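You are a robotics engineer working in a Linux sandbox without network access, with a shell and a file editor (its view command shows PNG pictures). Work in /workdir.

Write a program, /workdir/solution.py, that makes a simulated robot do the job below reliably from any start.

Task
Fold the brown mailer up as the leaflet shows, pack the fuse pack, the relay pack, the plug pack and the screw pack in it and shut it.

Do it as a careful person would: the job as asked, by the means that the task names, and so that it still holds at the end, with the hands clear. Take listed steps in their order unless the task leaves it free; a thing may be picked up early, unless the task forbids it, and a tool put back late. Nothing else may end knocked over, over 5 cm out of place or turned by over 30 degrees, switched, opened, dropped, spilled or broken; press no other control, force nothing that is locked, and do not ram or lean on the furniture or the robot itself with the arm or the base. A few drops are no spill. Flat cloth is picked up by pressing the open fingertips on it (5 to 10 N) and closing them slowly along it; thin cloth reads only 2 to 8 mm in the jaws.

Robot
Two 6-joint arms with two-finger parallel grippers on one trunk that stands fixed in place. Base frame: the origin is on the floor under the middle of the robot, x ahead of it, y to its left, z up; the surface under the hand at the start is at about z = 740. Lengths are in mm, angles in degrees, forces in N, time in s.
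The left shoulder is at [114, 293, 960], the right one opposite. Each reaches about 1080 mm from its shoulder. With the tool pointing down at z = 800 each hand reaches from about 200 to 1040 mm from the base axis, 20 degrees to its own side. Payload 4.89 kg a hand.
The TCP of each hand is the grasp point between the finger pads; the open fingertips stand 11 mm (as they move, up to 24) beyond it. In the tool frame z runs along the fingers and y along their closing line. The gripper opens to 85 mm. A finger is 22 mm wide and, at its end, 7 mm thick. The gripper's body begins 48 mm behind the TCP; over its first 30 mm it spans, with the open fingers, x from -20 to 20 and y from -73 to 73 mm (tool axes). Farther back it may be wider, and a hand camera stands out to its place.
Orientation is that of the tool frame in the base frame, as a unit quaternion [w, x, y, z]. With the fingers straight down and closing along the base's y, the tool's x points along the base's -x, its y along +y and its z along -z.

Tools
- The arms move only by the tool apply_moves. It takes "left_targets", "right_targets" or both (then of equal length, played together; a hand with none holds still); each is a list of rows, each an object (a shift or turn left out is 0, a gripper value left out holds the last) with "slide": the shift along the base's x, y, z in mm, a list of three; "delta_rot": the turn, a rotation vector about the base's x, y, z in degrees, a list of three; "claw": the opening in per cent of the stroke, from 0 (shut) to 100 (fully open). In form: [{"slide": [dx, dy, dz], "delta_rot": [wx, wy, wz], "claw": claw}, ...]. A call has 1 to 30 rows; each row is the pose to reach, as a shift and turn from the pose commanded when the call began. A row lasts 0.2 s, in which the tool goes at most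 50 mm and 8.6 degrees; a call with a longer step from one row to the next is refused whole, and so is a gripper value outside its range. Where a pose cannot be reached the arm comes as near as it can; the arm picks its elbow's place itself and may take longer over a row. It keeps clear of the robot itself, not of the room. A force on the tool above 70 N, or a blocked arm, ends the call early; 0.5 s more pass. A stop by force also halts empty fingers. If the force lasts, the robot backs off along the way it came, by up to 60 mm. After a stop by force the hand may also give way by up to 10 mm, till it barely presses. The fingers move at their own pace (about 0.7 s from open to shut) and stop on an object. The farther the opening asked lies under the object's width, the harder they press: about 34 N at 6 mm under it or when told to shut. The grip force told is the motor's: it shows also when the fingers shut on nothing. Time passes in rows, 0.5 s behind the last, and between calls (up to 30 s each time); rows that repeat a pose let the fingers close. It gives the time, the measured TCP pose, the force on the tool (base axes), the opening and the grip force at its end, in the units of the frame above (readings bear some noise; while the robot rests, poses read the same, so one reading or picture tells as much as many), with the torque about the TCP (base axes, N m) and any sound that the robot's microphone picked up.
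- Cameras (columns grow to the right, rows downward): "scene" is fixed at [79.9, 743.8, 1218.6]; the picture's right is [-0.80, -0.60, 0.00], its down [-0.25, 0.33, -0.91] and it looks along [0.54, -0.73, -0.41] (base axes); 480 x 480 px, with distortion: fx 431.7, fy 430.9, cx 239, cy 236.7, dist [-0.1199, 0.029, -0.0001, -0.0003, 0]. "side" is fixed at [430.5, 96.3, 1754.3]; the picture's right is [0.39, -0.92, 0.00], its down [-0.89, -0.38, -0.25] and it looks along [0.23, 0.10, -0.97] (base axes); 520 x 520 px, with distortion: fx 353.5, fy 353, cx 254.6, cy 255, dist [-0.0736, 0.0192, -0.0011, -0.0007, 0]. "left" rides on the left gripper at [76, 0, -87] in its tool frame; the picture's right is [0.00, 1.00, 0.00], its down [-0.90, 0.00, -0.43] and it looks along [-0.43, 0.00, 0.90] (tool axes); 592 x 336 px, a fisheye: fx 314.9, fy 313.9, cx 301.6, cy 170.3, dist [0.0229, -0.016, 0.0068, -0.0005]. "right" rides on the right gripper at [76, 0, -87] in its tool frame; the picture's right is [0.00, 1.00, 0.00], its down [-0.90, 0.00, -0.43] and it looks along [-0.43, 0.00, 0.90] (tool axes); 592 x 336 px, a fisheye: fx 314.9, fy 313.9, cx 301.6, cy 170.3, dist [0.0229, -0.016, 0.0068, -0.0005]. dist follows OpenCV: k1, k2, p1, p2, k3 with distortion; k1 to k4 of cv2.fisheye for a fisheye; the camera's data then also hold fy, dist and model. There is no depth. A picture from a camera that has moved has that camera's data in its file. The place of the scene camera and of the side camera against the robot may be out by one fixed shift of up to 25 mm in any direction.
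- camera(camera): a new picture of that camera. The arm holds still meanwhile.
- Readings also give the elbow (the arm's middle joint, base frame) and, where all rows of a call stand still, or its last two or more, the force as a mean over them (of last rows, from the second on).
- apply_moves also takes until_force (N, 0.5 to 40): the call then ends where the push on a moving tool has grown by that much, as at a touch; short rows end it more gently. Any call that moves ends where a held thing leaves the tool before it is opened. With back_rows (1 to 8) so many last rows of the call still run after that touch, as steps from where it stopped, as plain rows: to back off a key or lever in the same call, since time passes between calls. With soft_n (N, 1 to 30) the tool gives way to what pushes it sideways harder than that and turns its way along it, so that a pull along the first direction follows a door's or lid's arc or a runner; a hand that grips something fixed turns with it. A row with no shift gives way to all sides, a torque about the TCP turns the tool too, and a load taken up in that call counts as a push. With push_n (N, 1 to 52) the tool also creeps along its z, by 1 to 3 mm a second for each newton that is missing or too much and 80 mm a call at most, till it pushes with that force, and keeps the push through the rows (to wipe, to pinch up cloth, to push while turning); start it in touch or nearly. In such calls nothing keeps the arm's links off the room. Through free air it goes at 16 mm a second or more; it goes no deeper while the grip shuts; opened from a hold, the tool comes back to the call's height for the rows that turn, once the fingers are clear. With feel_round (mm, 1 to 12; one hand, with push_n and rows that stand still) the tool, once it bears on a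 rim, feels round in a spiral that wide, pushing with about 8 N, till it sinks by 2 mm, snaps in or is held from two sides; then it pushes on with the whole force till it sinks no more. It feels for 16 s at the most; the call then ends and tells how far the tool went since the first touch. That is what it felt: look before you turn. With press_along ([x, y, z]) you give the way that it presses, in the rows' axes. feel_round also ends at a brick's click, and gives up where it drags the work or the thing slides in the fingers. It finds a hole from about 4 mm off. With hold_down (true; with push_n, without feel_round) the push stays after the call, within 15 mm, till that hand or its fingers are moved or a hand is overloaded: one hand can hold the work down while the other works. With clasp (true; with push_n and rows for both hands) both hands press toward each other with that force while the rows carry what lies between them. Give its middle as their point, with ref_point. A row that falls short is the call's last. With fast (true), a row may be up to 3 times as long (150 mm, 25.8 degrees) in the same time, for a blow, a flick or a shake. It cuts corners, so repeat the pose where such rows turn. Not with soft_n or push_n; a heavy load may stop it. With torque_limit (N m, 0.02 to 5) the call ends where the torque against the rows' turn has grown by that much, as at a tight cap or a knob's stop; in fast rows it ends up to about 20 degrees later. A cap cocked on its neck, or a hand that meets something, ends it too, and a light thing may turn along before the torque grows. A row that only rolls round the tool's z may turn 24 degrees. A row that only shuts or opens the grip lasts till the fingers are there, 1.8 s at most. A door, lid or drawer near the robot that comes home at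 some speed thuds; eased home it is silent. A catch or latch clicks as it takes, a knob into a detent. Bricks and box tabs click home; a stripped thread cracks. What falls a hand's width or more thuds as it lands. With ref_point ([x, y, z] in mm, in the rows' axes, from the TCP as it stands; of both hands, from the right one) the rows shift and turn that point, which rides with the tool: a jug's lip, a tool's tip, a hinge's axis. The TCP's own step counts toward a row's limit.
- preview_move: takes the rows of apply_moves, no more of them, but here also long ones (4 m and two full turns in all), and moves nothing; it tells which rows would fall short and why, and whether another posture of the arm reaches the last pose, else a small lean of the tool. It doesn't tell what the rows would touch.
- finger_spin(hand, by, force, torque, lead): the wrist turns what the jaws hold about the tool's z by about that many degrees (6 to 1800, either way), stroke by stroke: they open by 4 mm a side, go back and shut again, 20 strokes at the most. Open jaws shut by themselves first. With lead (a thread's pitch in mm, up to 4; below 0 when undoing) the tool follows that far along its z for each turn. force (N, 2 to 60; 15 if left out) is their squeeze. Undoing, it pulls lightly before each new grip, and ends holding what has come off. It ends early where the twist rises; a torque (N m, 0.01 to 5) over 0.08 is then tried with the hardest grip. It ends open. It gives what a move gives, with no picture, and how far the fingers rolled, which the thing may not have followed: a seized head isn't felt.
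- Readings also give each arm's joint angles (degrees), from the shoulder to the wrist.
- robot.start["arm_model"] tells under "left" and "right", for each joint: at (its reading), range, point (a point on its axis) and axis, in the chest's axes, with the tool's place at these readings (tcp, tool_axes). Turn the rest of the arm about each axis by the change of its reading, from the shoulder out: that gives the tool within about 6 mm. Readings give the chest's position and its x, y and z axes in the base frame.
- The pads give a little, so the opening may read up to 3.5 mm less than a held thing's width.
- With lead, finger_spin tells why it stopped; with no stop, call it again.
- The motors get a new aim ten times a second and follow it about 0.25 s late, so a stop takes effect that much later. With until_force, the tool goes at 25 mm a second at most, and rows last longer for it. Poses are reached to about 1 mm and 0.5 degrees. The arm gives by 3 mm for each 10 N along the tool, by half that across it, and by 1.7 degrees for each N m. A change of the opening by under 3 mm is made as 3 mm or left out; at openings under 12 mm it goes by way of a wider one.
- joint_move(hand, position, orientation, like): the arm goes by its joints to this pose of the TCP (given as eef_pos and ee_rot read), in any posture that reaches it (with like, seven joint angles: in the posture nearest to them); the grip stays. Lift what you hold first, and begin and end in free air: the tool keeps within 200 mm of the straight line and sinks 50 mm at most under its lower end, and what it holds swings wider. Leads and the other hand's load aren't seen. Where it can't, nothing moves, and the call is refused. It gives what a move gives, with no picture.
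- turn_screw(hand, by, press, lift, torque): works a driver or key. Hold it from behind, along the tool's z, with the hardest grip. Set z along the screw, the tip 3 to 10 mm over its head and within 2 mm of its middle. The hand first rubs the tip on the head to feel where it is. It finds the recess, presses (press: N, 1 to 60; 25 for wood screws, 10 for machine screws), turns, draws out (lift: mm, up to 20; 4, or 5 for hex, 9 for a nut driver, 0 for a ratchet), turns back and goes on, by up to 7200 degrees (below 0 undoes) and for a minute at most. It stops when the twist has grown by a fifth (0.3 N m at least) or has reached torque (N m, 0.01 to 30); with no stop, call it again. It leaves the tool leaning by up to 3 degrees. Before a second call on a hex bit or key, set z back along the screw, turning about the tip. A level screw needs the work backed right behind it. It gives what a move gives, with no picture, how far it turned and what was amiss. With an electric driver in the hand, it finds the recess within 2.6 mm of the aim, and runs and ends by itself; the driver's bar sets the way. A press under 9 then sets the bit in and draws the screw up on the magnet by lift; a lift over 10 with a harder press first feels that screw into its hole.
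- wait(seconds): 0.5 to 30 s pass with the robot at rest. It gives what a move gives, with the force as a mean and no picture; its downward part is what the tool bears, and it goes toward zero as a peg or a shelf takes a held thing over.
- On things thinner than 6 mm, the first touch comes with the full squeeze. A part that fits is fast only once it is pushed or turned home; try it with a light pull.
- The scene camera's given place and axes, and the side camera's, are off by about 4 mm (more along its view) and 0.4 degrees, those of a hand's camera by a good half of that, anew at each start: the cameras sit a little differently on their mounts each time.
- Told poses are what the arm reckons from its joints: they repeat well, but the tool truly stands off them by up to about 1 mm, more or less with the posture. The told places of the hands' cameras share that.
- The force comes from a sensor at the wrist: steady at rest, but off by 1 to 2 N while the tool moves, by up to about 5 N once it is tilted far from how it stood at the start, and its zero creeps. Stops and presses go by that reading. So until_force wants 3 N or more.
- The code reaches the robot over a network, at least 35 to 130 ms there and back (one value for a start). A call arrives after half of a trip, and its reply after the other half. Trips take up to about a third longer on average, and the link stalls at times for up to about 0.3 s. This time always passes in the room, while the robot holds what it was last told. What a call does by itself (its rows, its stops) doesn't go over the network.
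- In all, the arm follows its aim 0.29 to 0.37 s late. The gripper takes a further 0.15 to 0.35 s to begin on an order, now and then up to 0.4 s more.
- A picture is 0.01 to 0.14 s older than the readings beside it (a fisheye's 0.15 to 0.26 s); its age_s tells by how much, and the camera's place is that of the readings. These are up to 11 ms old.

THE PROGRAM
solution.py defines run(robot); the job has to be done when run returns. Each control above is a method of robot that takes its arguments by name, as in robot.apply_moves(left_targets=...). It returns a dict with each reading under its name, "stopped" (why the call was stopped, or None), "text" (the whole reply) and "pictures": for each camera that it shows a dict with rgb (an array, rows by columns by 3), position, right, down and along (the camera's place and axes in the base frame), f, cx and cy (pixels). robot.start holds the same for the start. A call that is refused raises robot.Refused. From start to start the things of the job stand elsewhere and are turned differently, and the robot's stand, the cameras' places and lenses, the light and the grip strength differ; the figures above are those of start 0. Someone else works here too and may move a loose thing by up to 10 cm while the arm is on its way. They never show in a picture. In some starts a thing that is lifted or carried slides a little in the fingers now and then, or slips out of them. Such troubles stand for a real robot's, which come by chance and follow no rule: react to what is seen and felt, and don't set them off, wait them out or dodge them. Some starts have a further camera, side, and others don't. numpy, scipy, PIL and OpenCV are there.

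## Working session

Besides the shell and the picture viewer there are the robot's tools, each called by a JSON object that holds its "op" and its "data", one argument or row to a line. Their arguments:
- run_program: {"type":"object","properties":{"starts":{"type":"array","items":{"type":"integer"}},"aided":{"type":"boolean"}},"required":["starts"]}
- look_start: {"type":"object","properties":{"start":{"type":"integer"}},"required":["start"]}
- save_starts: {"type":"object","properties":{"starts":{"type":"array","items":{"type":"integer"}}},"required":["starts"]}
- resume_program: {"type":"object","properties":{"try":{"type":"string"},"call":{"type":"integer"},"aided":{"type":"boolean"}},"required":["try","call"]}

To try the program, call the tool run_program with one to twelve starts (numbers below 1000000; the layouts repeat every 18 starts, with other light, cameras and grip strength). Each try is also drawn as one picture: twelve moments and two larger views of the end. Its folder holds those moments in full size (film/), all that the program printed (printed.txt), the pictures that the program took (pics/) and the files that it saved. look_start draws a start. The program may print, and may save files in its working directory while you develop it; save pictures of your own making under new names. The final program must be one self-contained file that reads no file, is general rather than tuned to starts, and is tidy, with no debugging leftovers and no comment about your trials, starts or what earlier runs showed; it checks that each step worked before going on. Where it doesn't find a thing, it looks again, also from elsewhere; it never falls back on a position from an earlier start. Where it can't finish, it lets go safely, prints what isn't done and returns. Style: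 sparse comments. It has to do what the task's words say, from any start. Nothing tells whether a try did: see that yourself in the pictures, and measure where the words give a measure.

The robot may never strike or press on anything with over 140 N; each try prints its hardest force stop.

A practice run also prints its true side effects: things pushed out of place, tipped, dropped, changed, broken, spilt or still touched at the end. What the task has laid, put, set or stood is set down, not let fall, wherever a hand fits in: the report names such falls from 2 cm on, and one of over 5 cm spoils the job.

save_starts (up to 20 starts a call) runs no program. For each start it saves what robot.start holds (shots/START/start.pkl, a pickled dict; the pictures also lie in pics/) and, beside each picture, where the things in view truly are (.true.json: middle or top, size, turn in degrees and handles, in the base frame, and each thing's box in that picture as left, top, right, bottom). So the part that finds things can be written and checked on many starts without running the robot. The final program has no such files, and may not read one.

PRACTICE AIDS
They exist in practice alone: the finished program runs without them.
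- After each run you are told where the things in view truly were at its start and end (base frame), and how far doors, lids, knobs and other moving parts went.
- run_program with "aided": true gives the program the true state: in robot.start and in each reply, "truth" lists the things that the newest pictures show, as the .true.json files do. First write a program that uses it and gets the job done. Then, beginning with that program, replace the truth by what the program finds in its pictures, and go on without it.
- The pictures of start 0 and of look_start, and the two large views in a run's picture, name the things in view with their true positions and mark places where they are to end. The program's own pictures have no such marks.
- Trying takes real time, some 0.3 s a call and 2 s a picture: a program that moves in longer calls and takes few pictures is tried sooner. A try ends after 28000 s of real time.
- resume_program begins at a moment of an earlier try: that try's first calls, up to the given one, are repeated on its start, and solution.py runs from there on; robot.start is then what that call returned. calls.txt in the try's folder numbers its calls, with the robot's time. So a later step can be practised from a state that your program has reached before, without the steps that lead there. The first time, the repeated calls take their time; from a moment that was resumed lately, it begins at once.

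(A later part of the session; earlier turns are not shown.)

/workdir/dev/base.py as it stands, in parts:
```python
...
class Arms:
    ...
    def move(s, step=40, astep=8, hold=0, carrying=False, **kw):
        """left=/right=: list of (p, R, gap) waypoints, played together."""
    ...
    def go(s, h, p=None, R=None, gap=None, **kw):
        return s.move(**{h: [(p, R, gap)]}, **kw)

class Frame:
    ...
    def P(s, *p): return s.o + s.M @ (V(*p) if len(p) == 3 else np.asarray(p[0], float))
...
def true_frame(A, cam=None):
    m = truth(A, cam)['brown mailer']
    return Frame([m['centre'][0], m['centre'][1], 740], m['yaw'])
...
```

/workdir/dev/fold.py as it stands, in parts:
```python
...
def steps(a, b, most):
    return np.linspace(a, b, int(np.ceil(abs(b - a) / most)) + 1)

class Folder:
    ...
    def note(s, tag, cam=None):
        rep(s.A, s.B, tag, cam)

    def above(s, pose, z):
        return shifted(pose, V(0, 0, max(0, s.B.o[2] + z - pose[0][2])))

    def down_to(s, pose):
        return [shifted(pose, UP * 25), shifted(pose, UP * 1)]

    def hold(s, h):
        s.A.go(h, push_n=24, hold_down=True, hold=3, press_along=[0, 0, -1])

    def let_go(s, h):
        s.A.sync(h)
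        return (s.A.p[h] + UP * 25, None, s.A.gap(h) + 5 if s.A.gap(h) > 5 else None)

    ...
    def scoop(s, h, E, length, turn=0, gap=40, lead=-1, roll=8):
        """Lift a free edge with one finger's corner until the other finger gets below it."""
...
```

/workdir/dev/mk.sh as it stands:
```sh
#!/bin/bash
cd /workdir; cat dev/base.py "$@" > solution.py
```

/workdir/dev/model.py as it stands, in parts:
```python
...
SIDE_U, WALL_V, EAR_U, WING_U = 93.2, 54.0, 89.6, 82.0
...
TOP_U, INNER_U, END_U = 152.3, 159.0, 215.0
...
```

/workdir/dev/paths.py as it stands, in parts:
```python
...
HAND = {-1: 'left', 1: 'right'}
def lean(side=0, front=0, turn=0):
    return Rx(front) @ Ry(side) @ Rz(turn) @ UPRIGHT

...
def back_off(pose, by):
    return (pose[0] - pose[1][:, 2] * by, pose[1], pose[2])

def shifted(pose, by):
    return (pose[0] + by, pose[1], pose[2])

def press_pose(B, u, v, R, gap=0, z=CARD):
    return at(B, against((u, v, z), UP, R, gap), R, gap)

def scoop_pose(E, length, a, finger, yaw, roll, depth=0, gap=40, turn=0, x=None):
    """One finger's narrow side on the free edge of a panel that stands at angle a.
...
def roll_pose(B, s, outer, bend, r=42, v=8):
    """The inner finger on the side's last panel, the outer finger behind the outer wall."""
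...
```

{"op": "resume_program", "data": {
  "try": "014_start3",
  "call": 27,
  "aided": true
}}

```text
start 3: the program ran to its end; ended at 118 s after 42 calls; force stops 0; side effects: sk box is still touched; picture: runs/017_start3/film.png
truly, at the start (base frame, mm): brown mailer middle [625.0, -15.0, 741.0], turned -94.0 degrees; fuse pack middle [843.0, 255.0, 748.0], turned -179.0 degrees; brown mailer inside top [629.0, -15.0, 743.0], turned -94.0 degrees; relay pack middle [616.0, 426.0, 748.0], turned -138.0 degrees; plug pack middle [555.0, -277.0, 748.0], turned 125.0 degrees; screw pack middle [650.0, -330.0, 748.0], turned -116.0 degrees; brown mailer right inner wall middle [613.0, -203.0, 741.0], turned to 0.0 degrees (shut 90.0, open 0.0); brown mailer right wall top middle [615.0, -170.0, 741.0], turned to 0.0 degrees (shut 90.0, open 0.0); brown mailer right back ear middle [700.0, -133.0, 741.0], turned to 0.0 degrees (shut 90.0, open 0.0); brown mailer right outer wall middle [617.0, -138.0, 741.0], turned to -0.0 degrees (shut 90.0, open 0.0); brown mailer left inner wall middle [637.0, 173.0, 741.0], turned to 0.0 degrees (shut 90.0, open 0.0); brown mailer right lid wing middle [784.0, -129.0, 741.0], turned to 0.0 degrees (shut 90.0, open 0.0); brown mailer left wall top middle [635.0, 141.0, 741.0], turned to 0.0 degrees (shut 90.0, open 0.0); brown mailer right front ear middle [536.0, -123.0, 741.0], turned to -0.0 degrees (shut 90.0, open 0.0); brown mailer left outer wall middle [633.0, 108.0, 741.0], turned to -0.0 degrees (shut 90.0, open 0.0); brown mailer left front ear middle [550.0, 104.0, 741.0], turned to -0.0 degrees (shut 90.0, open 0.0)
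truly, at the end (base frame, mm): brown mailer middle [618.0, 12.0, 741.0], turned -94.0 degrees; fuse pack middle [843.0, 255.0, 748.0], turned -179.0 degrees; brown mailer inside top [622.0, 11.0, 743.0], turned -94.0 degrees; relay pack middle [616.0, 426.0, 748.0], turned -138.0 degrees; plug pack middle [555.0, -277.0, 748.0], turned 125.0 degrees; screw pack middle [650.0, -330.0, 748.0], turned -116.0 degrees; brown mailer back wall middle [679.0, 8.0, 770.0], turned to 75.1 degrees (shut 90.0, open 0.0); brown mailer front wall middle [558.0, 15.0, 770.0], turned to 79.2 degrees (shut 90.0, open 0.0); brown mailer right inner wall middle [606.0, -176.0, 742.0], turned to 0.0 degrees (shut 90.0, open 0.0); brown mailer right wall top middle [608.0, -144.0, 742.0], turned to 0.0 degrees (shut 90.0, open 0.0); brown mailer right lid wing middle [693.0, -97.0, 850.0], turned to 1.2 degrees (shut 90.0, open 0.0); brown mailer lid middle [700.0, 7.0, 849.0], turned to 0.5 degrees (shut 90.0, open 0.0); brown mailer left back ear middle [691.0, 120.0, 767.0], turned to -12.1 degrees (shut 90.0, open 0.0); brown mailer right back ear middle [650.0, -85.0, 775.0], turned to 78.5 degrees (shut 90.0, open 0.0); brown mailer left outer wall middle [626.0, 134.0, 742.0], turned to 0.1 degrees (shut 90.0, open 0.0); brown mailer right outer wall middle [610.0, -111.0, 742.0], turned to 0.0 degrees (shut 90.0, open 0.0)
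truly, parts that move: brown mailer right inner wall turns from 90 (shut) to 0 (open) degrees: 0 at the start, 0 to 0 on the way, 0 at the end; brown mailer right wall top turns from 90 (shut) to 0 (open) degrees: 0 at the start, 0 to 0 on the way, 0 at the end; brown mailer right back ear turns from 90 (shut) to 0 (open) degrees: 0 at the start, -29 to 149.8 on the way, 78.5 at the end; brown mailer right outer wall turns from 90 (shut) to 0 (open) degrees: -0 at the start, -0 to 0.5 on the way, 0 at the end; brown mailer left inner wall turns from 90 (shut) to 0 (open) degrees: 0 at the start, 0 to 0.6 on the way, 0.6 at the end; brown mailer right lid wing turns from 90 (shut) to 0 (open) degrees: 0 at the start, 0 to 1.2 on the way, 1.2 at the end; brown mailer left wall top turns from 90 (shut) to 0 (open) degrees: 0 at the start, -0.5 to 0 on the way, -0.5 at the end; brown mailer right front ear turns from 90 (shut) to 0 (open) degrees: -0 at the start, -71 to 147.7 on the way, 77.3 at the end
```

```bash
cd /workdir; dev/L | sed 's/| l [^|]*|/|/' | cut -c1-150 | tail -n +5
```

```text
[9 61s] aim 168 got 150 B=145 LBE=-16 RBE=-16 | box [-0.9 -5.   1. ] -1 t0 | r [30.2 22.5 26.6] F[ 4.8 13.3 26.8] g0
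[11 62s] aim 174 got 158 B=150 LBE=-29 RBE=-29 | box [ -0.8 -10.    1. ] -3 t0 | r [29.6 14.9 23.3] F[ 1.4 12.1 32. ] g0
[13 67s] back done LBE=-12 RBE=-12 tuck=1 | box [ -0.8 -10.    2. ] -3 t0 | r [141.6 127.   95.4] F[1.1 0.2 1.3] g0
[16 75s] held B=81 F=1 LBE=-12 RBE=-12 | r [  -1.7 -132.1   25.7] F[-0.3 -0.1  0.4] g40
[18 77s] table -0.4 B=81 F=1 LBE=-12 RBE=-12 | r [  -1.9 -133.    -0.4] F[ 0.3 -0.8  0.2] g40 stopped in row 3 (right hand): touch; 
[19 79s] edge 2.2 4.0 B=81 F=1 LBE=-12 RBE=-12 | r [  -1.  -125.4   -0.4] F[ 0.2 -4.8  0.3] g40
[20 81s] scooped B=81 F=7 LBE=-12 RBE=-12 | box [-0.1  1.   1. ] 0 t0 | r [   0.7 -123.6    2.9] F[ 0.4 -6.5  0.5] g40
[23 89s] aim 168 got 163 B=81 F=159 LBE=-12 LFE=-71 RBE=-12 RFE=-71 | box [-0.1  2.   1. ] 0 t0 | r [ 20.5 -16.8  20.3] F[-0.1 -5.5 13. ] g0
[25 92s] front done B=81 F=81 LBE=-12 LFE=-34 RBE=-12 RFE=-34 | box [-0.1  2.   1. ] 0 t0 | r [ 15.2 -82.3  52.7] F[-0.1  0.2  0. ] g4
[28 96s] entry B=81 F=81 LBE=-12 LFE=-34 RBE=-12 RFE=-34 | r [ 89.6 -92.5  11.1] F[-0.9  0.  -0.2] g0
[30 100s] ear 90 B=81 F=81 LBE=-12 RBE=-12 RFE=88 | r [ 95.7 -24.2  11. ] F[ 0.8 -0.1  0.1] g0
[32 103s] aim 156 got 152 B=81 F=79 LBE=-12 RBE=-12 RFE=148 | r [ 69.7 -28.7  10.7] F[0.9 0.9 0.7] g0
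[34 106s] ear done B=81 F=79 LBE=-12 LFE=-34 RFE=77 | r [175.5 -31.1  74.3] F[0.2 0.3 0.2] g0
[36 108s] entry B=81 F=79 LBE=-12 RBE=-12 RFE=77 | r [89.2 94.  11.1] F[0.6 0.  1. ] g0
[38 112s] ear 90 B=82 F=79 LBE=-12 RBE=88 RFE=77 RLW=1 | r [95.8 26.3 11.2] F[1.1 0.6 0.2] g0
[40 115s] aim 156 got 158 B=75 F=79 LBE=-12 RBE=150 RFE=77 RLW=1 | r [69.  31.9 11.2] F[ 0.6 -0.8  0.3] g0
[42 118s] ear done B=75 F=79 LBE=-12 RBE=78 RLW=1 | r [175.1  32.6  74. ] F[-0.3 -0.  -0.1] g0
```

```bash
cd /workdir; cat >> dev/fold.py <<'E'

    def raise_side(s, side):
        A, B, h = s.A, s.B, HAND[side]
        E = Frame(B.P(side * SIDE_U, 0, 0), B.yaw + 90 * side)
        length = END_U + 2.5 - SIDE_U
        start = shifted(scoop_pose(E, length, 0, side, 5 * side, 0, gap=46), -E.M[:, 1] * 6)
        A.move(**{h: [s.above(start, 100), s.above(start, 50)]})
        E, a0, depth = s.scoop(h, E, length, gap=46, lead=side, roll=12)
        pose = lambda a: scoop_pose(E, length - np.interp(a, [15, 45], [2, 1.5]), a, -side, -4 * side, -12 * side, depth, 46)
        for a, b in ((a0, 30), (30, 60), (60, 98)):
            A.move(**{h: [pose(t) for t in steps(a, b, 5)[1:]]})
            s.note(f'side {b}', 'side')
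        A.move(**{h: [pose(t) for t in steps(98, 40, 12)[1:]] + [shifted(pose(40), -E.M[:, 1] * 25)]})
        s.note('eased', 'side')

    def roll_side(s, side):
        A, B, h = s.A, s.B, HAND[side]
        pose = lambda outer, bend: roll_pose(B, side, outer, bend)
        entry = pose(36, 0)
        A.move(**{h: [back_off(entry, 60), entry]})
        s.note('entry', 'side')
        A.move(**{h: [pose(*k) for k in ((50, 2), (60, 5), (70, 8), (80, 11), (90, 15), (90, 30), (90, 45))]})
        s.note('up', 'side')
        for bend in (70, 90, 110, 130, 150, 165, 180):
            A.move(**{h: [pose(90, bend - 8), pose(90, bend)]}, hold=1)
            s.note(f'bend {bend}', 'side')
        A.go(h, gap=6, hold=4)
        s.note('squeeze', 'side')
        A.go(h, gap=24, hold=4)
        s.note('open', 'side')
E
cat > dev/e3.py <<'E'
def run(robot):
    J = Folder(robot); A = J.A; J.B = B = true_frame(A, 'side')
    grip = press_pose(B, -28, -24, lean(-10, 0))
    A.move(left=[J.let_go('left')] + J.down_to(grip)); J.hold('left')
    J.B = B = true_frame(A)
    J.raise_side(1)
    J.B = B = true_frame(A)
    J.roll_side(1)
E
dev/mk.sh dev/model.py dev/paths.py dev/fold.py dev/e3.py; tail -1 runs/017_start3/calls.txt
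```

```text
69 118.0 s camera
```

{"op": "resume_program", "data": {
  "try": "017_start3",
  "call": 69,
  "aided": true
}}

```text
start 3: the program ran to its end; ended at 166 s after 39 calls; force stops 0; side effects: sk box is still touched; sk box right inner is still touched; picture: runs/018_start3/film.png
truly, at the start (base frame, mm): brown mailer middle [625.0, -15.0, 741.0], turned -94.0 degrees; fuse pack middle [843.0, 255.0, 748.0], turned -179.0 degrees; brown mailer inside top [629.0, -15.0, 743.0], turned -94.0 degrees; relay pack middle [616.0, 426.0, 748.0], turned -138.0 degrees; plug pack middle [555.0, -277.0, 748.0], turned 125.0 degrees; screw pack middle [650.0, -330.0, 748.0], turned -116.0 degrees; brown mailer right inner wall middle [613.0, -203.0, 741.0], turned to 0.0 degrees (shut 90.0, open 0.0); brown mailer right wall top middle [615.0, -170.0, 741.0], turned to 0.0 degrees (shut 90.0, open 0.0); brown mailer right back ear middle [700.0, -133.0, 741.0], turned to 0.0 degrees (shut 90.0, open 0.0); brown mailer right outer wall middle [617.0, -138.0, 741.0], turned to -0.0 degrees (shut 90.0, open 0.0); brown mailer left inner wall middle [637.0, 173.0, 741.0], turned to 0.0 degrees (shut 90.0, open 0.0); brown mailer right lid wing middle [784.0, -129.0, 741.0], turned to 0.0 degrees (shut 90.0, open 0.0); brown mailer left wall top middle [635.0, 141.0, 741.0], turned to 0.0 degrees (shut 90.0, open 0.0); brown mailer right front ear middle [536.0, -123.0, 741.0], turned to -0.0 degrees (shut 90.0, open 0.0); brown mailer left outer wall middle [633.0, 108.0, 741.0], turned to -0.0 degrees (shut 90.0, open 0.0); brown mailer left front ear middle [550.0, 104.0, 741.0], turned to -0.0 degrees (shut 90.0, open 0.0)
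truly, at the end (base frame, mm): brown mailer middle [618.0, 12.0, 741.0], turned -93.0 degrees; fuse pack middle [843.0, 255.0, 748.0], turned -179.0 degrees; brown mailer inside top [622.0, 12.0, 743.0], turned -93.0 degrees; relay pack middle [616.0, 426.0, 748.0], turned -138.0 degrees; plug pack middle [555.0, -277.0, 748.0], turned 125.0 degrees; screw pack middle [650.0, -330.0, 748.0], turned -116.0 degrees; brown mailer right inner wall middle [613.0, -67.0, 778.0], turned to 119.2 degrees (shut 90.0, open 0.0); brown mailer right wall top middle [612.0, -79.0, 803.0], turned to 42.5 degrees (shut 90.0, open 0.0); brown mailer right outer wall middle [612.0, -81.0, 771.0], turned to 89.9 degrees (shut 90.0, open 0.0); brown mailer right back ear middle [649.0, -80.0, 774.0], turned to 89.5 degrees (shut 90.0, open 0.0); brown mailer front wall middle [559.0, 16.0, 770.0], turned to 79.7 degrees (shut 90.0, open 0.0); brown mailer right front ear middle [577.0, -76.0, 773.0], turned to 89.5 degrees (shut 90.0, open 0.0); brown mailer left front ear middle [553.0, 126.0, 767.0], turned to -33.3 degrees (shut 90.0, open 0.0); brown mailer back wall middle [678.0, 8.0, 770.0], turned to 77.6 degrees (shut 90.0, open 0.0); brown mailer right lid wing middle [689.0, -96.0, 851.0], turned to 1.1 degrees (shut 90.0, open 0.0); brown mailer left outer wall middle [625.0, 135.0, 742.0], turned to 0.1 degrees (shut 90.0, open 0.0)
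truly, parts that move: brown mailer right inner wall turns from 90 (shut) to 0 (open) degrees: 0 at the start, 0 to 123 on the way, 119.2 at the end; brown mailer right wall top turns from 90 (shut) to 0 (open) degrees: 0 at the start, 0 to 62.5 on the way, 42.5 at the end; brown mailer right back ear turns from 90 (shut) to 0 (open) degrees: 0 at the start, -29 to 149.8 on the way, 89.5 at the end; brown mailer right outer wall turns from 90 (shut) to 0 (open) degrees: -0 at the start, -0 to 93.2 on the way, 89.9 at the end; brown mailer left inner wall turns from 90 (shut) to 0 (open) degrees: 0 at the start, 0 to 0.6 on the way, 0.6 at the end; brown mailer right lid wing turns from 90 (shut) to 0 (open) degrees: 0 at the start, 0 to 1.2 on the way, 1.1 at the end; brown mailer left wall top turns from 90 (shut) to 0 (open) degrees: 0 at the start, -0.5 to 0 on the way, -0.4 at the end; brown mailer right front ear turns from 90 (shut) to 0 (open) degrees: -0 at the start, -71 to 147.7 on the way, 89.5 at the end
```

```bash
cd /workdir; dev/L | sed 's/| l [^|]*|/|/; s/L[BF]E=[-0-9]* //g' | cut -c1-190
```

```text
/workdir/runs/018_start3
[6 128s] table -0.4 B=75 F=79 RFE=77 | r [237.1   0.6  -0.4] F[ 0.4 -0.1  0.1] g46 stopped in row 3 (right hand): touch; 
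[7 130s] edge 2.2 6.9 B=75 F=79 RFE=77 | box [-0.1  1.   1. ] 0 t0 | r [231.4   1.8   0.1] F[ 7.4 -0.5  1.6] g46
[8 132s] scooped B=75 F=79 RFE=77 RIW=3 ROW=2 RWT=3 | box [-0.1  1.   1. ] 1 t0 | r [230.4   1.6   6.3] F[ 5.9 -2.  -0.1] g46
[10 134s] side 30 B=75 F=79 RFE=77 RIW=11 ROW=18 RWT=12 | box [-0.1  1.   1. ] 1 t0 | r [214.1   1.2  55.4] F[ 1.8 -1.3 -0.5] g46
[12 136s] side 60 B=75 F=79 RFE=77 RIW=10 RLW=1 ROW=49 RWT=11 | box [-0.1  1.   1. ] 1 t0 | r [169.9   1.4 100.9] F[ 1.1 -0.5 -0.2] g46
[14 139s] side 98 B=74 F=79 RBE=90 RFE=90 RIW=7 RLW=1 ROW=90 RWT=8 | box [-0.1  1.   1. ] 1 t0 | r [ 93.1  -1.  116.1] F[1.2 0.4 0.1] g46
[16 141s] eased B=74 F=79 RFE=77 RIW=1 ROW=43 RWT=1 | box [-0.1  1.   1. ] 1 t0 | r [226.7   1.5  72.7] F[-0.1 -0.6 -0.4] g46
[18 146s] entry B=74 F=79 RBE=78 RFE=77 RIW=1 ROW=43 RWT=1 | r [196.8   8.6  29.2] F[0.5 0.1 0.4] g50
[20 148s] up B=74 F=79 RBE=101 RFE=107 RIW=13 RLW=1 ROW=93 RWT=19 | r [93.2  8.5 86.5] F[1.6 1.1 1. ] g50
[22 150s] bend 70 B=74 F=79 RBE=101 RFE=107 RIW=13 RLW=1 ROW=93 RWT=46 | r [79.   8.7 73. ] F[1.8 0.6 1.5] g50
[24 151s] bend 90 B=75 F=79 RBE=105 RFE=106 RIW=18 RLW=1 ROW=93 RWT=62 | r [71.5  8.5 59.4] F[ 1.6 -1.1  2.5] g50
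[26 154s] bend 110 B=75 F=79 RBE=105 RFE=106 RIW=44 RLW=1 ROW=93 RWT=62 | r [72.3  8.7 47.7] F[0.8 0.3 3.9] g48
[28 155s] bend 130 B=74 F=79 RBE=99 RFE=100 RIW=74 RLW=1 ROW=92 RWT=55 | r [75.7  8.6 36.6] F[-0.4 -0.6  2.9] g41
STOP 29 stopped in row 3 (right hand): the held thing left the tool; the commanded pose is now the measured one
[31 158s] bend 150 B=74 F=79 RBE=90 RFE=89 RIW=99 RLW=1 ROW=89 RWT=48 | r [79.   8.8 28.7] F[1.1 0.1 5.3] g31
[33 160s] bend 165 B=75 F=79 RBE=89 RFE=89 RIW=111 RLW=1 ROW=89 RWT=45 | r [82.3  8.7 25.3] F[-4.3  0.1 10. ] g24
[35 162s] bend 180 B=75 F=79 RBE=90 RFE=90 RIW=120 RLW=1 ROW=90 RWT=50 | r [86.4  8.7 21.8] F[-9.8  0.2  7.9] g16
[37 164s] squeeze B=76 F=80 RBE=90 RFE=90 RIW=123 RLW=1 ROW=90 RWT=54 | r [88.6  8.7 20.7] F[-5.4 -0.2  4.8] g11
[39 166s] open B=78 F=80 RBE=90 RFE=90 RIW=119 RLW=1 ROW=90 RWT=42 | r [86.4  8.7 23.9] F[-5.   0.2  4.6] g25
```

```bash
cd /workdir; ls; ls dev; cat dev/base.py dev/model.py dev/paths.py
```

```text
dev
pics
runs
shots
solution.py
start0
L
a.png
b.png
base.py
cam.py
chk.py
e1.py
e2.py
e3.py
fold.py
geo.py
m0.png
m1.png
mk.sh
model.py
mont.py
o012.png
o016.png
o1.py
o2.py
off.sh
paths.py
summ.py
t1.py
import re
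import numpy as np, cv2
from scipy.spatial.transform import Rotation as Rot

np.set_printoptions(precision=1, suppress=True, linewidth=200)
HANDS = ('left', 'right')
DOWN = np.diag([-1., 1., -1.])
def Rx(a): return Rot.from_euler('x', a, degrees=True).as_matrix()
def Ry(a): return Rot.from_euler('y', a, degrees=True).as_matrix()
def Rz(a): return Rot.from_euler('z', a, degrees=True).as_matrix()
def q2m(q): return Rot.from_quat([q[1], q[2], q[3], q[0]]).as_matrix()
def rv(R): return np.degrees(Rot.from_matrix(R).as_rotvec())
def vr(v): return Rot.from_rotvec(np.radians(v)).as_matrix()
def V(*a): return np.array(a, float)
def unit(v): return np.asarray(v, float) / np.linalg.norm(v)
def sin(a): return np.sin(np.radians(a))
def cos(a): return np.cos(np.radians(a))
def tip_len(gap): return np.sqrt(57.5 ** 2 - (37 - (85.2 - gap) / 2) ** 2) - 33

class Arms:
    def __init__(s, robot):
        s.r = robot; s.last = robot.start
        s.p, s.R = {}, {}; s.n = 0
        for h in HANDS: s.sync(h)
    def sync(s, h):
        s.p[h] = s.pos(h); s.R[h] = q2m(s.last[h + '_ee_rot'])
    def pos(s, h): return np.array(s.last[h + '_eef_pos'], float)
    def force(s, h): return np.array(s.last[h + '_contact_force'], float)
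    def rot(s, h): return q2m(s.last[h + '_ee_rot'])
    def tips(s, h): return s.pos(h) + s.rot(h)[:, 2] * tip_len(min(s.gap(h), 85.2))
    def gap(s, h): return s.last[h + '_finger_gap']
    def move(s, step=40, astep=8, hold=0, carrying=False, **kw):
        """left=/right=: list of (p, R, gap) waypoints, played together."""
        ways = {h: kw.pop(h) for h in HANDS if h in kw}
        ways = {h: w for h, w in ways.items() if w}
        cur = {h: (s.p[h], s.R[h]) for h in ways}
        poses = {h: [] for h in ways}
        for i in range(max(map(len, ways.values()))):
            goal = {}
            for h, w in ways.items():
                p, R, g = w[min(i, len(w) - 1)]
                goal[h] = (cur[h][0] if p is None else np.array(p, float), cur[h][1] if R is None else R, g)
            n = max(1, *(int(np.ceil(max(np.linalg.norm(goal[h][0] - cur[h][0]) / step, np.linalg.norm(rv(goal[h][1] @ cur[h][1].T)) / astep) - 1e-6)) for h in ways))
            for h in ways:
                (p0, R0), (p, R, g) = cur[h], goal[h]
                w = rv(R @ R0.T)
                poses[h] += [(p0 + (p - p0) * k / n, vr(w * k / n) @ R0, g) for k in range(1, n + 1)]
                cur[h] = (p, R)
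        for h in ways: poses[h] += poses[h][-1:] * hold
        for k in range(0, len(next(iter(poses.values()))), 30):
            args = {}
            for h in ways:
                rows = []
                for a, b, g in poses[h][k:k + 30]:
                    row = dict(slide=list(map(float, a - s.p[h])), delta_rot=list(map(float, rv(b @ s.R[h].T))))
                    if g is not None: row['claw'] = float(np.clip(g / 85.2 * 100, 0, 100))
                    rows.append(row)
                args[h + '_targets'] = rows
            s.last = s.r.apply_moves(**args, **kw); s.n += 1
            for h in ways: s.p[h], s.R[h] = poses[h][k:k + 30][-1][:2]
            if s.last['stopped'] or 'push_n' in kw:
                for h in ways: s.sync(h)
            if s.last['stopped'] and 'until_force' not in kw: log('STOP', s.n, s.last['stopped'])
            if 'held thing left' in (s.last['stopped'] or '') and not carrying:
                row = k + int(re.search(r'row (\d+)', s.last['stopped']).group(1)) - 1
                return s.move(step=50, astep=8.5, **{h: poses[h][row:] for h in ways}, **kw)
            if s.last['stopped']: break
        return s.last
    def go(s, h, p=None, R=None, gap=None, **kw):
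        return s.move(**{h: [(p, R, gap)]}, **kw)

class Frame:
    def __init__(s, o, yaw): s.o = np.array(o, float); s.yaw = yaw; s.M = Rz(yaw)
    def P(s, *p): return s.o + s.M @ (V(*p) if len(p) == 3 else np.asarray(p[0], float))
    def inv(s, p): return s.M.T @ (np.asarray(p, float) - s.o)
    def R(s, z, x=None, y=None):
        z = unit(z)
        if x is None: x = np.cross(y, z)
        x = unit(np.asarray(x, float) - z * (z @ x))
        return s.M @ np.column_stack([x, np.cross(z, x), z])
    def pose(s, tip, R, gap=0, off=(0, 0, 0)):
        return (s.P(tip) - R @ (V(0, 0, tip_len(gap)) + off), R, gap)

SHORT = {'front wall': 'F', 'back wall': 'B', 'lid': 'lid', 'tuck flap': 'tuck'}
def short(n):
    n = n[13:]
    return SHORT.get(n) or ''.join(w[0] for w in n.split()).upper()
def truth(A, cam=None):
    if cam: A.n += 1; A.last = dict(A.last, truth=A.r.camera(camera=cam).get('truth'))
    return {t['name']: t for t in A.last.get('truth') or []}
def true_frame(A, cam=None):
    m = truth(A, cam)['brown mailer']
    return Frame([m['centre'][0], m['centre'][1], 740], m['yaw'])
def rep(A, B, tag, cam=None):
    T = truth(A, cam)
    s = ' '.join(f"{short(n)}={t['now']:.0f}" for n, t in sorted(T.items()) if 'now' in t and abs(t['now']) >= 1)
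    m = T.get('brown mailer')
    if m: s += f" | box {B.inv(m['centre'])} {m['yaw'] - B.yaw:.0f} t{m['tilt']}"
    for h in HANDS:
        tip = A.pos(h) + q2m(A.last[h + '_ee_rot'])[:, 2] * tip_len(min(A.gap(h), 85.2))
        s += f" | {h[0]} {B.inv(tip)} F{B.M.T @ A.force(h)} g{A.gap(h):.0f}"
    extra = [l for l in A.last['text'].split('\n') if not l.startswith(('left', 'right', 'chest', 't:'))]
    extra = [e.replace('the commanded pose now lies on the row', '#').split('#')[0].replace('the force on the tool changed by as much as was asked', 'touch') for e in extra]
    s = s.replace('| box [0. 0. 2.] 0 t0 ', '').replace('| box [0. 0. 1.] 0 t0 ', '')
    log(f"[{A.n} {A.last['t']:.0f}s]", tag, s, *extra)
def log(*a):
    with open('log.txt', 'a') as f: print(*a, file=f)

# The blank, in its own frame: u along the floor, v toward the lid, z up from the table.
CARD = 2.6
MID = CARD / 2
SIDE_U, WALL_V, EAR_U, WING_U = 93.2, 54.0, 89.6, 82.0
HEIGHT, LID_LEN, FLAP_LEN = 59.1, 104.8, 54.0
TOP_U, INNER_U, END_U = 152.3, 159.0, 215.0
LID_V = WALL_V + HEIGHT
FLAP_V = LID_V + LID_LEN

def _mirror(half):
    return half + [(-u, v) for u, v in half[::-1]]

def _die_line():
    """name: (parent, point on the crease, crease axis, outline)"""
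    d = {'floor': (None, None, None, _mirror([(SIDE_U, -WALL_V), (SIDE_U, WALL_V)])),
         'front': ('floor', (0, -WALL_V), (-1, 0), _mirror([(3.8, -103.6), (7.2, -105.8), (9.5, -109.2), (10.3, -LID_V), (EAR_U, -LID_V), (EAR_U, -WALL_V)])),
         'back': ('floor', (0, WALL_V), (1, 0), _mirror([(EAR_U, WALL_V), (EAR_U, LID_V)])),
         'lid': ('back', (0, LID_V), (1, 0), _mirror([(WING_U, LID_V), (WING_U, FLAP_V)])),
         'flap': ('lid', (0, FLAP_V), (1, 0), _mirror([(77.5, FLAP_V), (77.5, 252), (76, 259.5), (71.5, 266), (65, 270.5), (57.5, 272)]))}
    ear = [(EAR_U, 56.5), (135, 56.5), (139.3, 60), (139.3, 96), (114, 110), (EAR_U, 111.5)]
    wing = [(WING_U, 115.5), (90, 116.5), (100, 121), (110, 129), (120, 140), (127, 150), (132, 160), (132, 195.5), (WING_U, 211.5)]
    for s, k in ((-1, 'L'), (1, 'R')):
        def put(name, parent, u, outline):
            d[name + k] = (parent, (s * u, 0), (0, -s), [(s * a, b) for a, b in outline])
        put('fear', 'front', EAR_U, [(a, -b) for a, b in ear])
        put('bear', 'back', EAR_U, ear)
        put('wing', 'lid', WING_U, wing)
        put('outer', 'floor', SIDE_U, [(SIDE_U, -55), (TOP_U, -55), (TOP_U, 55), (SIDE_U, 55)])
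        put('top', 'outer' + k, TOP_U, [(TOP_U, -52), (INNER_U, -52), (INNER_U, 52), (TOP_U, 52)])
        put('inner', 'top' + k, INNER_U, [(INNER_U, -52), (END_U, -48.5), (END_U, 48.5), (INNER_U, 52)])
    return d

DIE = _die_line()

def placements(angles):
    """name: (R, t) that carry a panel from the flat blank to its folded place."""
    out = {}
    for name, (parent, point, axis, _) in DIE.items():
        if parent is None:
            out[name] = (np.eye(3), np.zeros(3))
            continue
        Rp, tp = out[parent]
        R = vr(V(*axis, 0) * angles.get(name, 0))
        c = V(*point, MID)
        out[name] = (Rp @ R, Rp @ (c - R @ c) + tp)
    return out

# Hand poses in the blank's frame. UPRIGHT: fingers down, closing along u, camera toward the front wall.
UPRIGHT = np.array([[0, -1, 0], [-1, 0, 0], [0, 0, -1.]])
UP = V(0, 0, 1)
HAND = {-1: 'left', 1: 'right'}

def lean(side=0, front=0, turn=0):
    return Rx(front) @ Ry(side) @ Rz(turn) @ UPRIGHT

def corners(gap, fingers=(-1, 1)):
    """Fingertip corners in the tool frame, from the middle of the tips."""
    h = gap / 2
    return np.array([(x * w, f * y, z) for f in fingers for x in (-1, 1) for w, y, z in ((11, h, 0), (11, h + 6.5, 0), (10, h + 12, -6))])

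def against(point, normal, R, gap=0):
    """Where the middle of the tips is when they touch a plane from the side of its normal."""
    return np.asarray(point, float) - normal * (corners(gap) @ R.T @ normal).min()

def at(B, tip, R, gap=0):
    return B.pose(tip, B.M @ R, gap)

def back_off(pose, by):
    return (pose[0] - pose[1][:, 2] * by, pose[1], pose[2])

def shifted(pose, by):
    return (pose[0] + by, pose[1], pose[2])

def press_pose(B, u, v, R, gap=0, z=CARD):
    return at(B, against((u, v, z), UP, R, gap), R, gap)

def scoop_pose(E, length, a, finger, yaw, roll, depth=0, gap=40, turn=0, x=None):
    """One finger's narrow side on the free edge of a panel that stands at angle a.
    E lies on the crease with y toward the floor; the edge meets the finger `depth` above its tip."""
    R = Rz(yaw) @ Ry(roll)
    side = finger * (gap / 2 + 6)
    x = side if x is None else x
    if a <= 90:
        edge = V(x, -length * cos(a) - MID * sin(a), length * sin(a)) - R @ V(0, 0, depth)
    else:
        r = length - depth
        edge = V(x, -r * cos(a) - MID * sin(a), r * sin(a) - MID * cos(a) + MID * min(1, (a - 90) / 20))
    return at(E, edge - R @ V(side, 11, 0), R @ lean(turn=turn), gap)

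def back_wall_pose(B, a, r=47):
    k = np.interp(a, [100, 135], [0, 1])
    u = 66 - 36 * k
    R = Rx(min(a - 90, 0)) @ Ry(50 - 45 * k) @ Rx(np.interp(a, [90, 115, 150], [-19, -24, -5])) @ UPRIGHT
    n = V(0, sin(a), -cos(a))
    c = V(u, WALL_V + r * cos(a), MID + r * sin(a)) + MID * n
    k = corners(0) @ R.T
    k = k[k @ n < (k @ n).min() + 3].mean(0)
    return at(B, against(c - k + n * (k @ n), n, R), R)

def ear_pose(B, s, w, a, r=29):
    R = Rz(s * w * np.interp(a, [-55, 15], [35, 0])) @ lean(45 * s, np.interp(a, [60, 130], [0, 5]) if w > 0 else 0)
    n = V(s * sin(a), w * cos(a), 0)
    c = V(s * (EAR_U + r * cos(a)), w * (WALL_V - r * sin(a)), 11) + MID * n
    return at(B, against(c, n, R), R)

def roll_pose(B, s, outer, bend, r=42, v=8):
    """The inner finger on the side's last panel, the outer finger behind the outer wall."""
    way = lambda a: V(s * cos(a), 0, sin(a))
    a = outer + bend
    n = V(s * sin(a), 0, -cos(a))
    c = V(s * SIDE_U, v, MID) + HEIGHT * way(outer) + (INNER_U - TOP_U) * way(outer + bend / 2) + r * way(a) + MID * n
    tilt = np.interp(a, [40, 100, 180, 235], [58, 22, 18, 0])
    R = lean(s * tilt)
    k = corners(0, (s,)) @ R.T
    k = k[k @ n < (k @ n).min() + 1.5].mean(0)
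    pad = c - k
    pad += n * ((c - pad) @ n - (corners(0, (s,)) @ R.T @ n).min())
    gap = 50 if bend < 90 else min(50, (SIDE_U + MID + .7 - s * pad[0]) / cos(tilt))
    return at(B, pad - s * R[:, 1] * gap / 2, R, gap)
```

```bash
cd /workdir; cat dev/fold.py dev/e3.py dev/mk.sh dev/L dev/off.sh
```

```text
PRESS = 6.0

def steps(a, b, most):
    return np.linspace(a, b, int(np.ceil(abs(b - a) / most)) + 1)

class Folder:
    def __init__(s, robot):
        s.A = Arms(robot)
        s.B = None

    def note(s, tag, cam=None):
        rep(s.A, s.B, tag, cam)

    def above(s, pose, z):
        return shifted(pose, V(0, 0, max(0, s.B.o[2] + z - pose[0][2])))

    def down_to(s, pose):
        return [shifted(pose, UP * 25), shifted(pose, UP * 1)]

    def hold(s, h):
        s.A.go(h, push_n=24, hold_down=True, hold=3, press_along=[0, 0, -1])

    def let_go(s, h):
        s.A.sync(h)
        return (s.A.p[h] + UP * 25, None, s.A.gap(h) + 5 if s.A.gap(h) > 5 else None)

    def touch(s, h, way, reach):
        A = s.A
        A.go(h, A.p[h] + way * reach, until_force=5, step=2.5)
        return bool(A.last['stopped'])

    def scoop(s, h, E, length, turn=0, gap=40, lead=-1, roll=8):
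        """Lift a free edge with one finger's corner until the other finger gets below it."""
        A = s.A
        first = scoop_pose(E, length, 0, lead, 5 * lead, 0, gap=gap, turn=turn)
        inward = E.M[:, 1]
        A.move(**{h: [shifted(first, UP * 4 - inward * 6)]}, hold=1)
        s.touch(h, -UP, 7)
        floor = A.p[h][2] - first[0][2]
        s.note(f'table {floor:.1f}')
        rest = A.force(h) @ inward
        rise = UP * (max(floor, -1.2) + .4)
        for give in (2.2, 4, 6, 8):
            A.move(**{h: [shifted(first, rise + inward * give)]}, step=5, hold=2)
            push = rest - A.force(h) @ inward
            if push > 2.5: break
        s.note(f'edge {give} {push:.1f}')
        E = Frame(E.o + inward * (give - push / 2.7) + rise, E.yaw)
        depth = (gap + 12) * sin(roll)
        a = np.degrees(np.arcsin(depth / length))
        pose = lambda k, finger, yaw, d=0: scoop_pose(E, length - 2, a * k, finger, yaw * lead, -roll * k * lead, d, gap, turn)
        A.move(**{h: [pose(0, lead, 5)] + [pose(k, lead, 5) for k in (.25, .5, .75, 1)] + [pose(1, lead, 2.5), pose(1, lead, 0), pose(1, -lead, -2, depth), pose(1, -lead, -4, depth)]})
        s.note('scooped')
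        return E, a, depth

    def reached(s, h, hinge, flat, upright):
        """The angle to which the fingertips, as measured, have pushed a panel."""
        A, B = s.A, s.B
        k = (A.tips(h) + corners(A.gap(h)) @ A.rot(h).T - B.P(hinge)) @ B.M
        x, y = k @ flat, k @ upright
        return np.degrees(np.arctan2(y, x) % (2 * np.pi) + np.arcsin(MID / np.hypot(x, y))).max()

    def overbend(s, h, pose, start, aim, goal, crease):
        """Push on until the panel has got to `goal`: the arm gives under the load."""
        s.A.move(**{h: [pose(a) for a in steps(start, aim, 8)[1:]]}, hold=2)
        for _ in range(4):
            got = s.reached(h, *crease)
            s.note(f'aim {aim:.0f} got {got:.0f}', 'side')
            if got > goal - 2 or aim > goal + 28: break
            aim += max(3, .8 * (goal - got))
            s.A.move(**{h: [pose(aim)]}, hold=2)
        return aim, got

    def break_back_crease(s):
        """Hold the back wall flat and lift the floor: the lid's crease then carries no load."""
        A, B = s.A, s.B
        E = Frame(B.P(0, WALL_V, 0), B.yaw)
        length = WALL_V + LID_V
        grip = press_pose(B, 0, 90, lean(-25, -28, -90))
        start = shifted(scoop_pose(E, length, 0, -1, -5, 0), -E.M[:, 1] * 6)
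        A.move(left=[s.above(grip, 120)] + s.down_to(grip), right=[s.above(start, 120), s.above(start, 50)])
        s.hold('left')
        s.note('held', 'side')
        E, a0, depth = s.scoop('right', E, length, roll=14)
        pose = lambda a: scoop_pose(E, length - np.interp(a, [6, 15, 30, 60], [2, 2, 2, 2]), a, 1, 4, 14, depth)
        for a, b in ((a0, 10), (10, 20), (20, 30), (30, 45), (45, 103)):
            A.move(right=[pose(t) for t in steps(a, b, 3 if b < 50 else 7)[1:]])
            s.note(f'up{b}')
        A.move(right=[pose(t) for t in steps(103, 45, 10)[1:]])
        s.note('eased', 'side')
        R = lean(-20, 0, -90)
        side = lambda a: at(B, against(V(-180, WALL_V - 54 * cos(a), CARD + 54 * sin(a)), V(0, sin(a), cos(a)), R, 60), R, 60)
        s.A.move(left=[s.let_go('left'), shifted(side(60), UP * 50 + B.M[:, 1] * 40)])
        s.note('free', 'side')
        A.move(left=[side(a) for a in steps(60, 0, 6)], right=[pose(max(a - 15, a0 + 1)) for a in steps(60, 0, 6)])
        s.note('rocked', 'side')
        A.go('right', A.p['right'] - B.M[:, 1] * 15 + UP * 5)
        s.hold('left')
        s.note('held', 'side')

    def set_back_wall(s):
        A, B = s.A, s.B
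        E = Frame(B.P(0, WALL_V, 0), B.yaw + 180)
        length = FLAP_V + FLAP_LEN - WALL_V
        pose = lambda a, give=2: scoop_pose(E, length - give, a, -1, 0, -25, 18, 0, 180, x=-20)
        start = pose(38, -25)
        A.move(right=[(A.p['right'] + UP * 60, None, 0), at(B, (190, 30, 150), lean(25)), at(B, (170, 240, 150), lean(25)), start])
        s.note('behind', 'side')
        A.move(right=[pose(a) for a in steps(40, 138, 8)])
        s.note('lid over', 'side')
        entry = back_wall_pose(B, 60)
        A.move(right=[pose(a) for a in steps(138, 62, 10)[1:]] + [at(B, (190, 190, 170), lean(40)), back_off(entry, 110), back_off(entry, 30), entry])
        s.note('entry', 'side')
        pose = lambda a: back_wall_pose(B, a)
        aim, got = s.overbend('right', pose, 60, 168, 158, (V(0, WALL_V, MID), V(0, 1, 0), UP))
        A.move(right=[pose(a) for a in steps(aim, 76, 12)[1:]] + [back_off(pose(76), 110)])
        s.note('back done', 'side')

    def set_front_wall(s):
        A, B = s.A, s.B
        E = Frame(B.P(0, -WALL_V, 0), B.yaw)
        grip = press_pose(B, -5, 22, lean(-25, 5))
        start = shifted(scoop_pose(E, HEIGHT, 0, -1, -5, 0), -E.M[:, 1] * 6)
        A.move(left=[s.let_go('left'), at(B, (-170, 0, 90), lean(-25, 5)), s.above(grip, 70)] + s.down_to(grip),
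               right=[at(B, (220, 60, 120), lean(40)), at(B, (200, -120, 120), lean(20), 40), s.above(start, 70), s.above(start, 50)])
        s.hold('left')
        s.note('held', 'side')
        E, a0, depth = s.scoop('right', E, HEIGHT, roll=8)
        def pose(a):
            k = np.interp(a, [40, 95], [0, 1])
            return scoop_pose(E, HEIGHT - np.interp(a, [15, 45, 90], [2, 1, 0]), a, 1, 4 * (1 - k), 8 + 18 * k, depth + 3 * k, 40 * (1 - k), x=26)
        A.move(right=[pose(a) for a in steps(a0, 95, 5)[1:]])
        aim, got = s.overbend('right', pose, 95, 168, 158, (V(0, -WALL_V, MID), V(0, -1, 0), UP))
        A.move(right=[pose(t) for t in steps(aim, 90, 12)[1:]] + [shifted(pose(90), -E.M[:, 1] * 18)])
        s.note('front done', 'side')

    def set_ears(s, side):
        A, B, h = s.A, s.B, HAND[side]
        for w in (-1, 1):
            pose = lambda a: ear_pose(B, side, w, a)
            entry = shifted(pose(-62), B.M @ V(0, 6 * w, 0))
            A.move(**{h: [back_off(entry, 90), entry]})
            s.note('entry', 'side')
            A.move(**{h: [pose(a) for a in steps(-62, 90, 12)]})
            s.note('ear 90', 'side')
            aim, got = s.overbend(h, pose, 90, 156, 152, (V(side * EAR_U, w * WALL_V, 0), V(side, 0, 0), V(0, -w, 0)))
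            A.move(**{h: [pose(a) for a in steps(aim, 65, 15)[1:]] + [back_off(pose(65), 90)]})
            s.note('ear done', 'side')

    def raise_side(s, side):
        A, B, h = s.A, s.B, HAND[side]
        E = Frame(B.P(side * SIDE_U, 0, 0), B.yaw + 90 * side)
        length = END_U + 2.5 - SIDE_U
        start = shifted(scoop_pose(E, length, 0, side, 5 * side, 0, gap=46), -E.M[:, 1] * 6)
        A.move(**{h: [s.above(start, 100), s.above(start, 50)]})
        E, a0, depth = s.scoop(h, E, length, gap=46, lead=side, roll=12)
        pose = lambda a: scoop_pose(E, length - np.interp(a, [15, 45], [2, 1.5]), a, -side, -4 * side, -12 * side, depth, 46)
        for a, b in ((a0, 30), (30, 60), (60, 98)):
            A.move(**{h: [pose(t) for t in steps(a, b, 5)[1:]]})
            s.note(f'side {b}', 'side')
        A.move(**{h: [pose(t) for t in steps(98, 40, 12)[1:]] + [shifted(pose(40), -E.M[:, 1] * 25)]})
        s.note('eased', 'side')

    def roll_side(s, side):
        A, B, h = s.A, s.B, HAND[side]
        pose = lambda outer, bend: roll_pose(B, side, outer, bend)
        entry = pose(36, 0)
        A.move(**{h: [back_off(entry, 60), entry]})
        s.note('entry', 'side')
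        A.move(**{h: [pose(*k) for k in ((50, 2), (60, 5), (70, 8), (80, 11), (90, 15), (90, 30), (90, 45))]})
        s.note('up', 'side')
        for bend in (70, 90, 110, 130, 150, 165, 180):
            A.move(**{h: [pose(90, bend - 8), pose(90, bend)]}, hold=1)
            s.note(f'bend {bend}', 'side')
        A.go(h, gap=6, hold=4)
        s.note('squeeze', 'side')
        A.go(h, gap=24, hold=4)
        s.note('open', 'side')
def run(robot):
    J = Folder(robot); A = J.A; J.B = B = true_frame(A, 'side')
    grip = press_pose(B, -28, -24, lean(-10, 0))
    A.move(left=[J.let_go('left')] + J.down_to(grip)); J.hold('left')
    J.B = B = true_frame(A)
    J.raise_side(1)
    J.B = B = true_frame(A)
    J.roll_side(1)
#!/bin/bash
cd /workdir; cat dev/base.py "$@" > solution.py
#!/bin/bash
d=$(ls -d /workdir/runs/* | tail -1); echo $d; cat $(find $d -name log.txt)
#!/bin/bash
cd /workdir; cat dev/base.py dev/model.py dev/geo.py "$@" > /tmp/off.py; python3 /tmp/off.py
```

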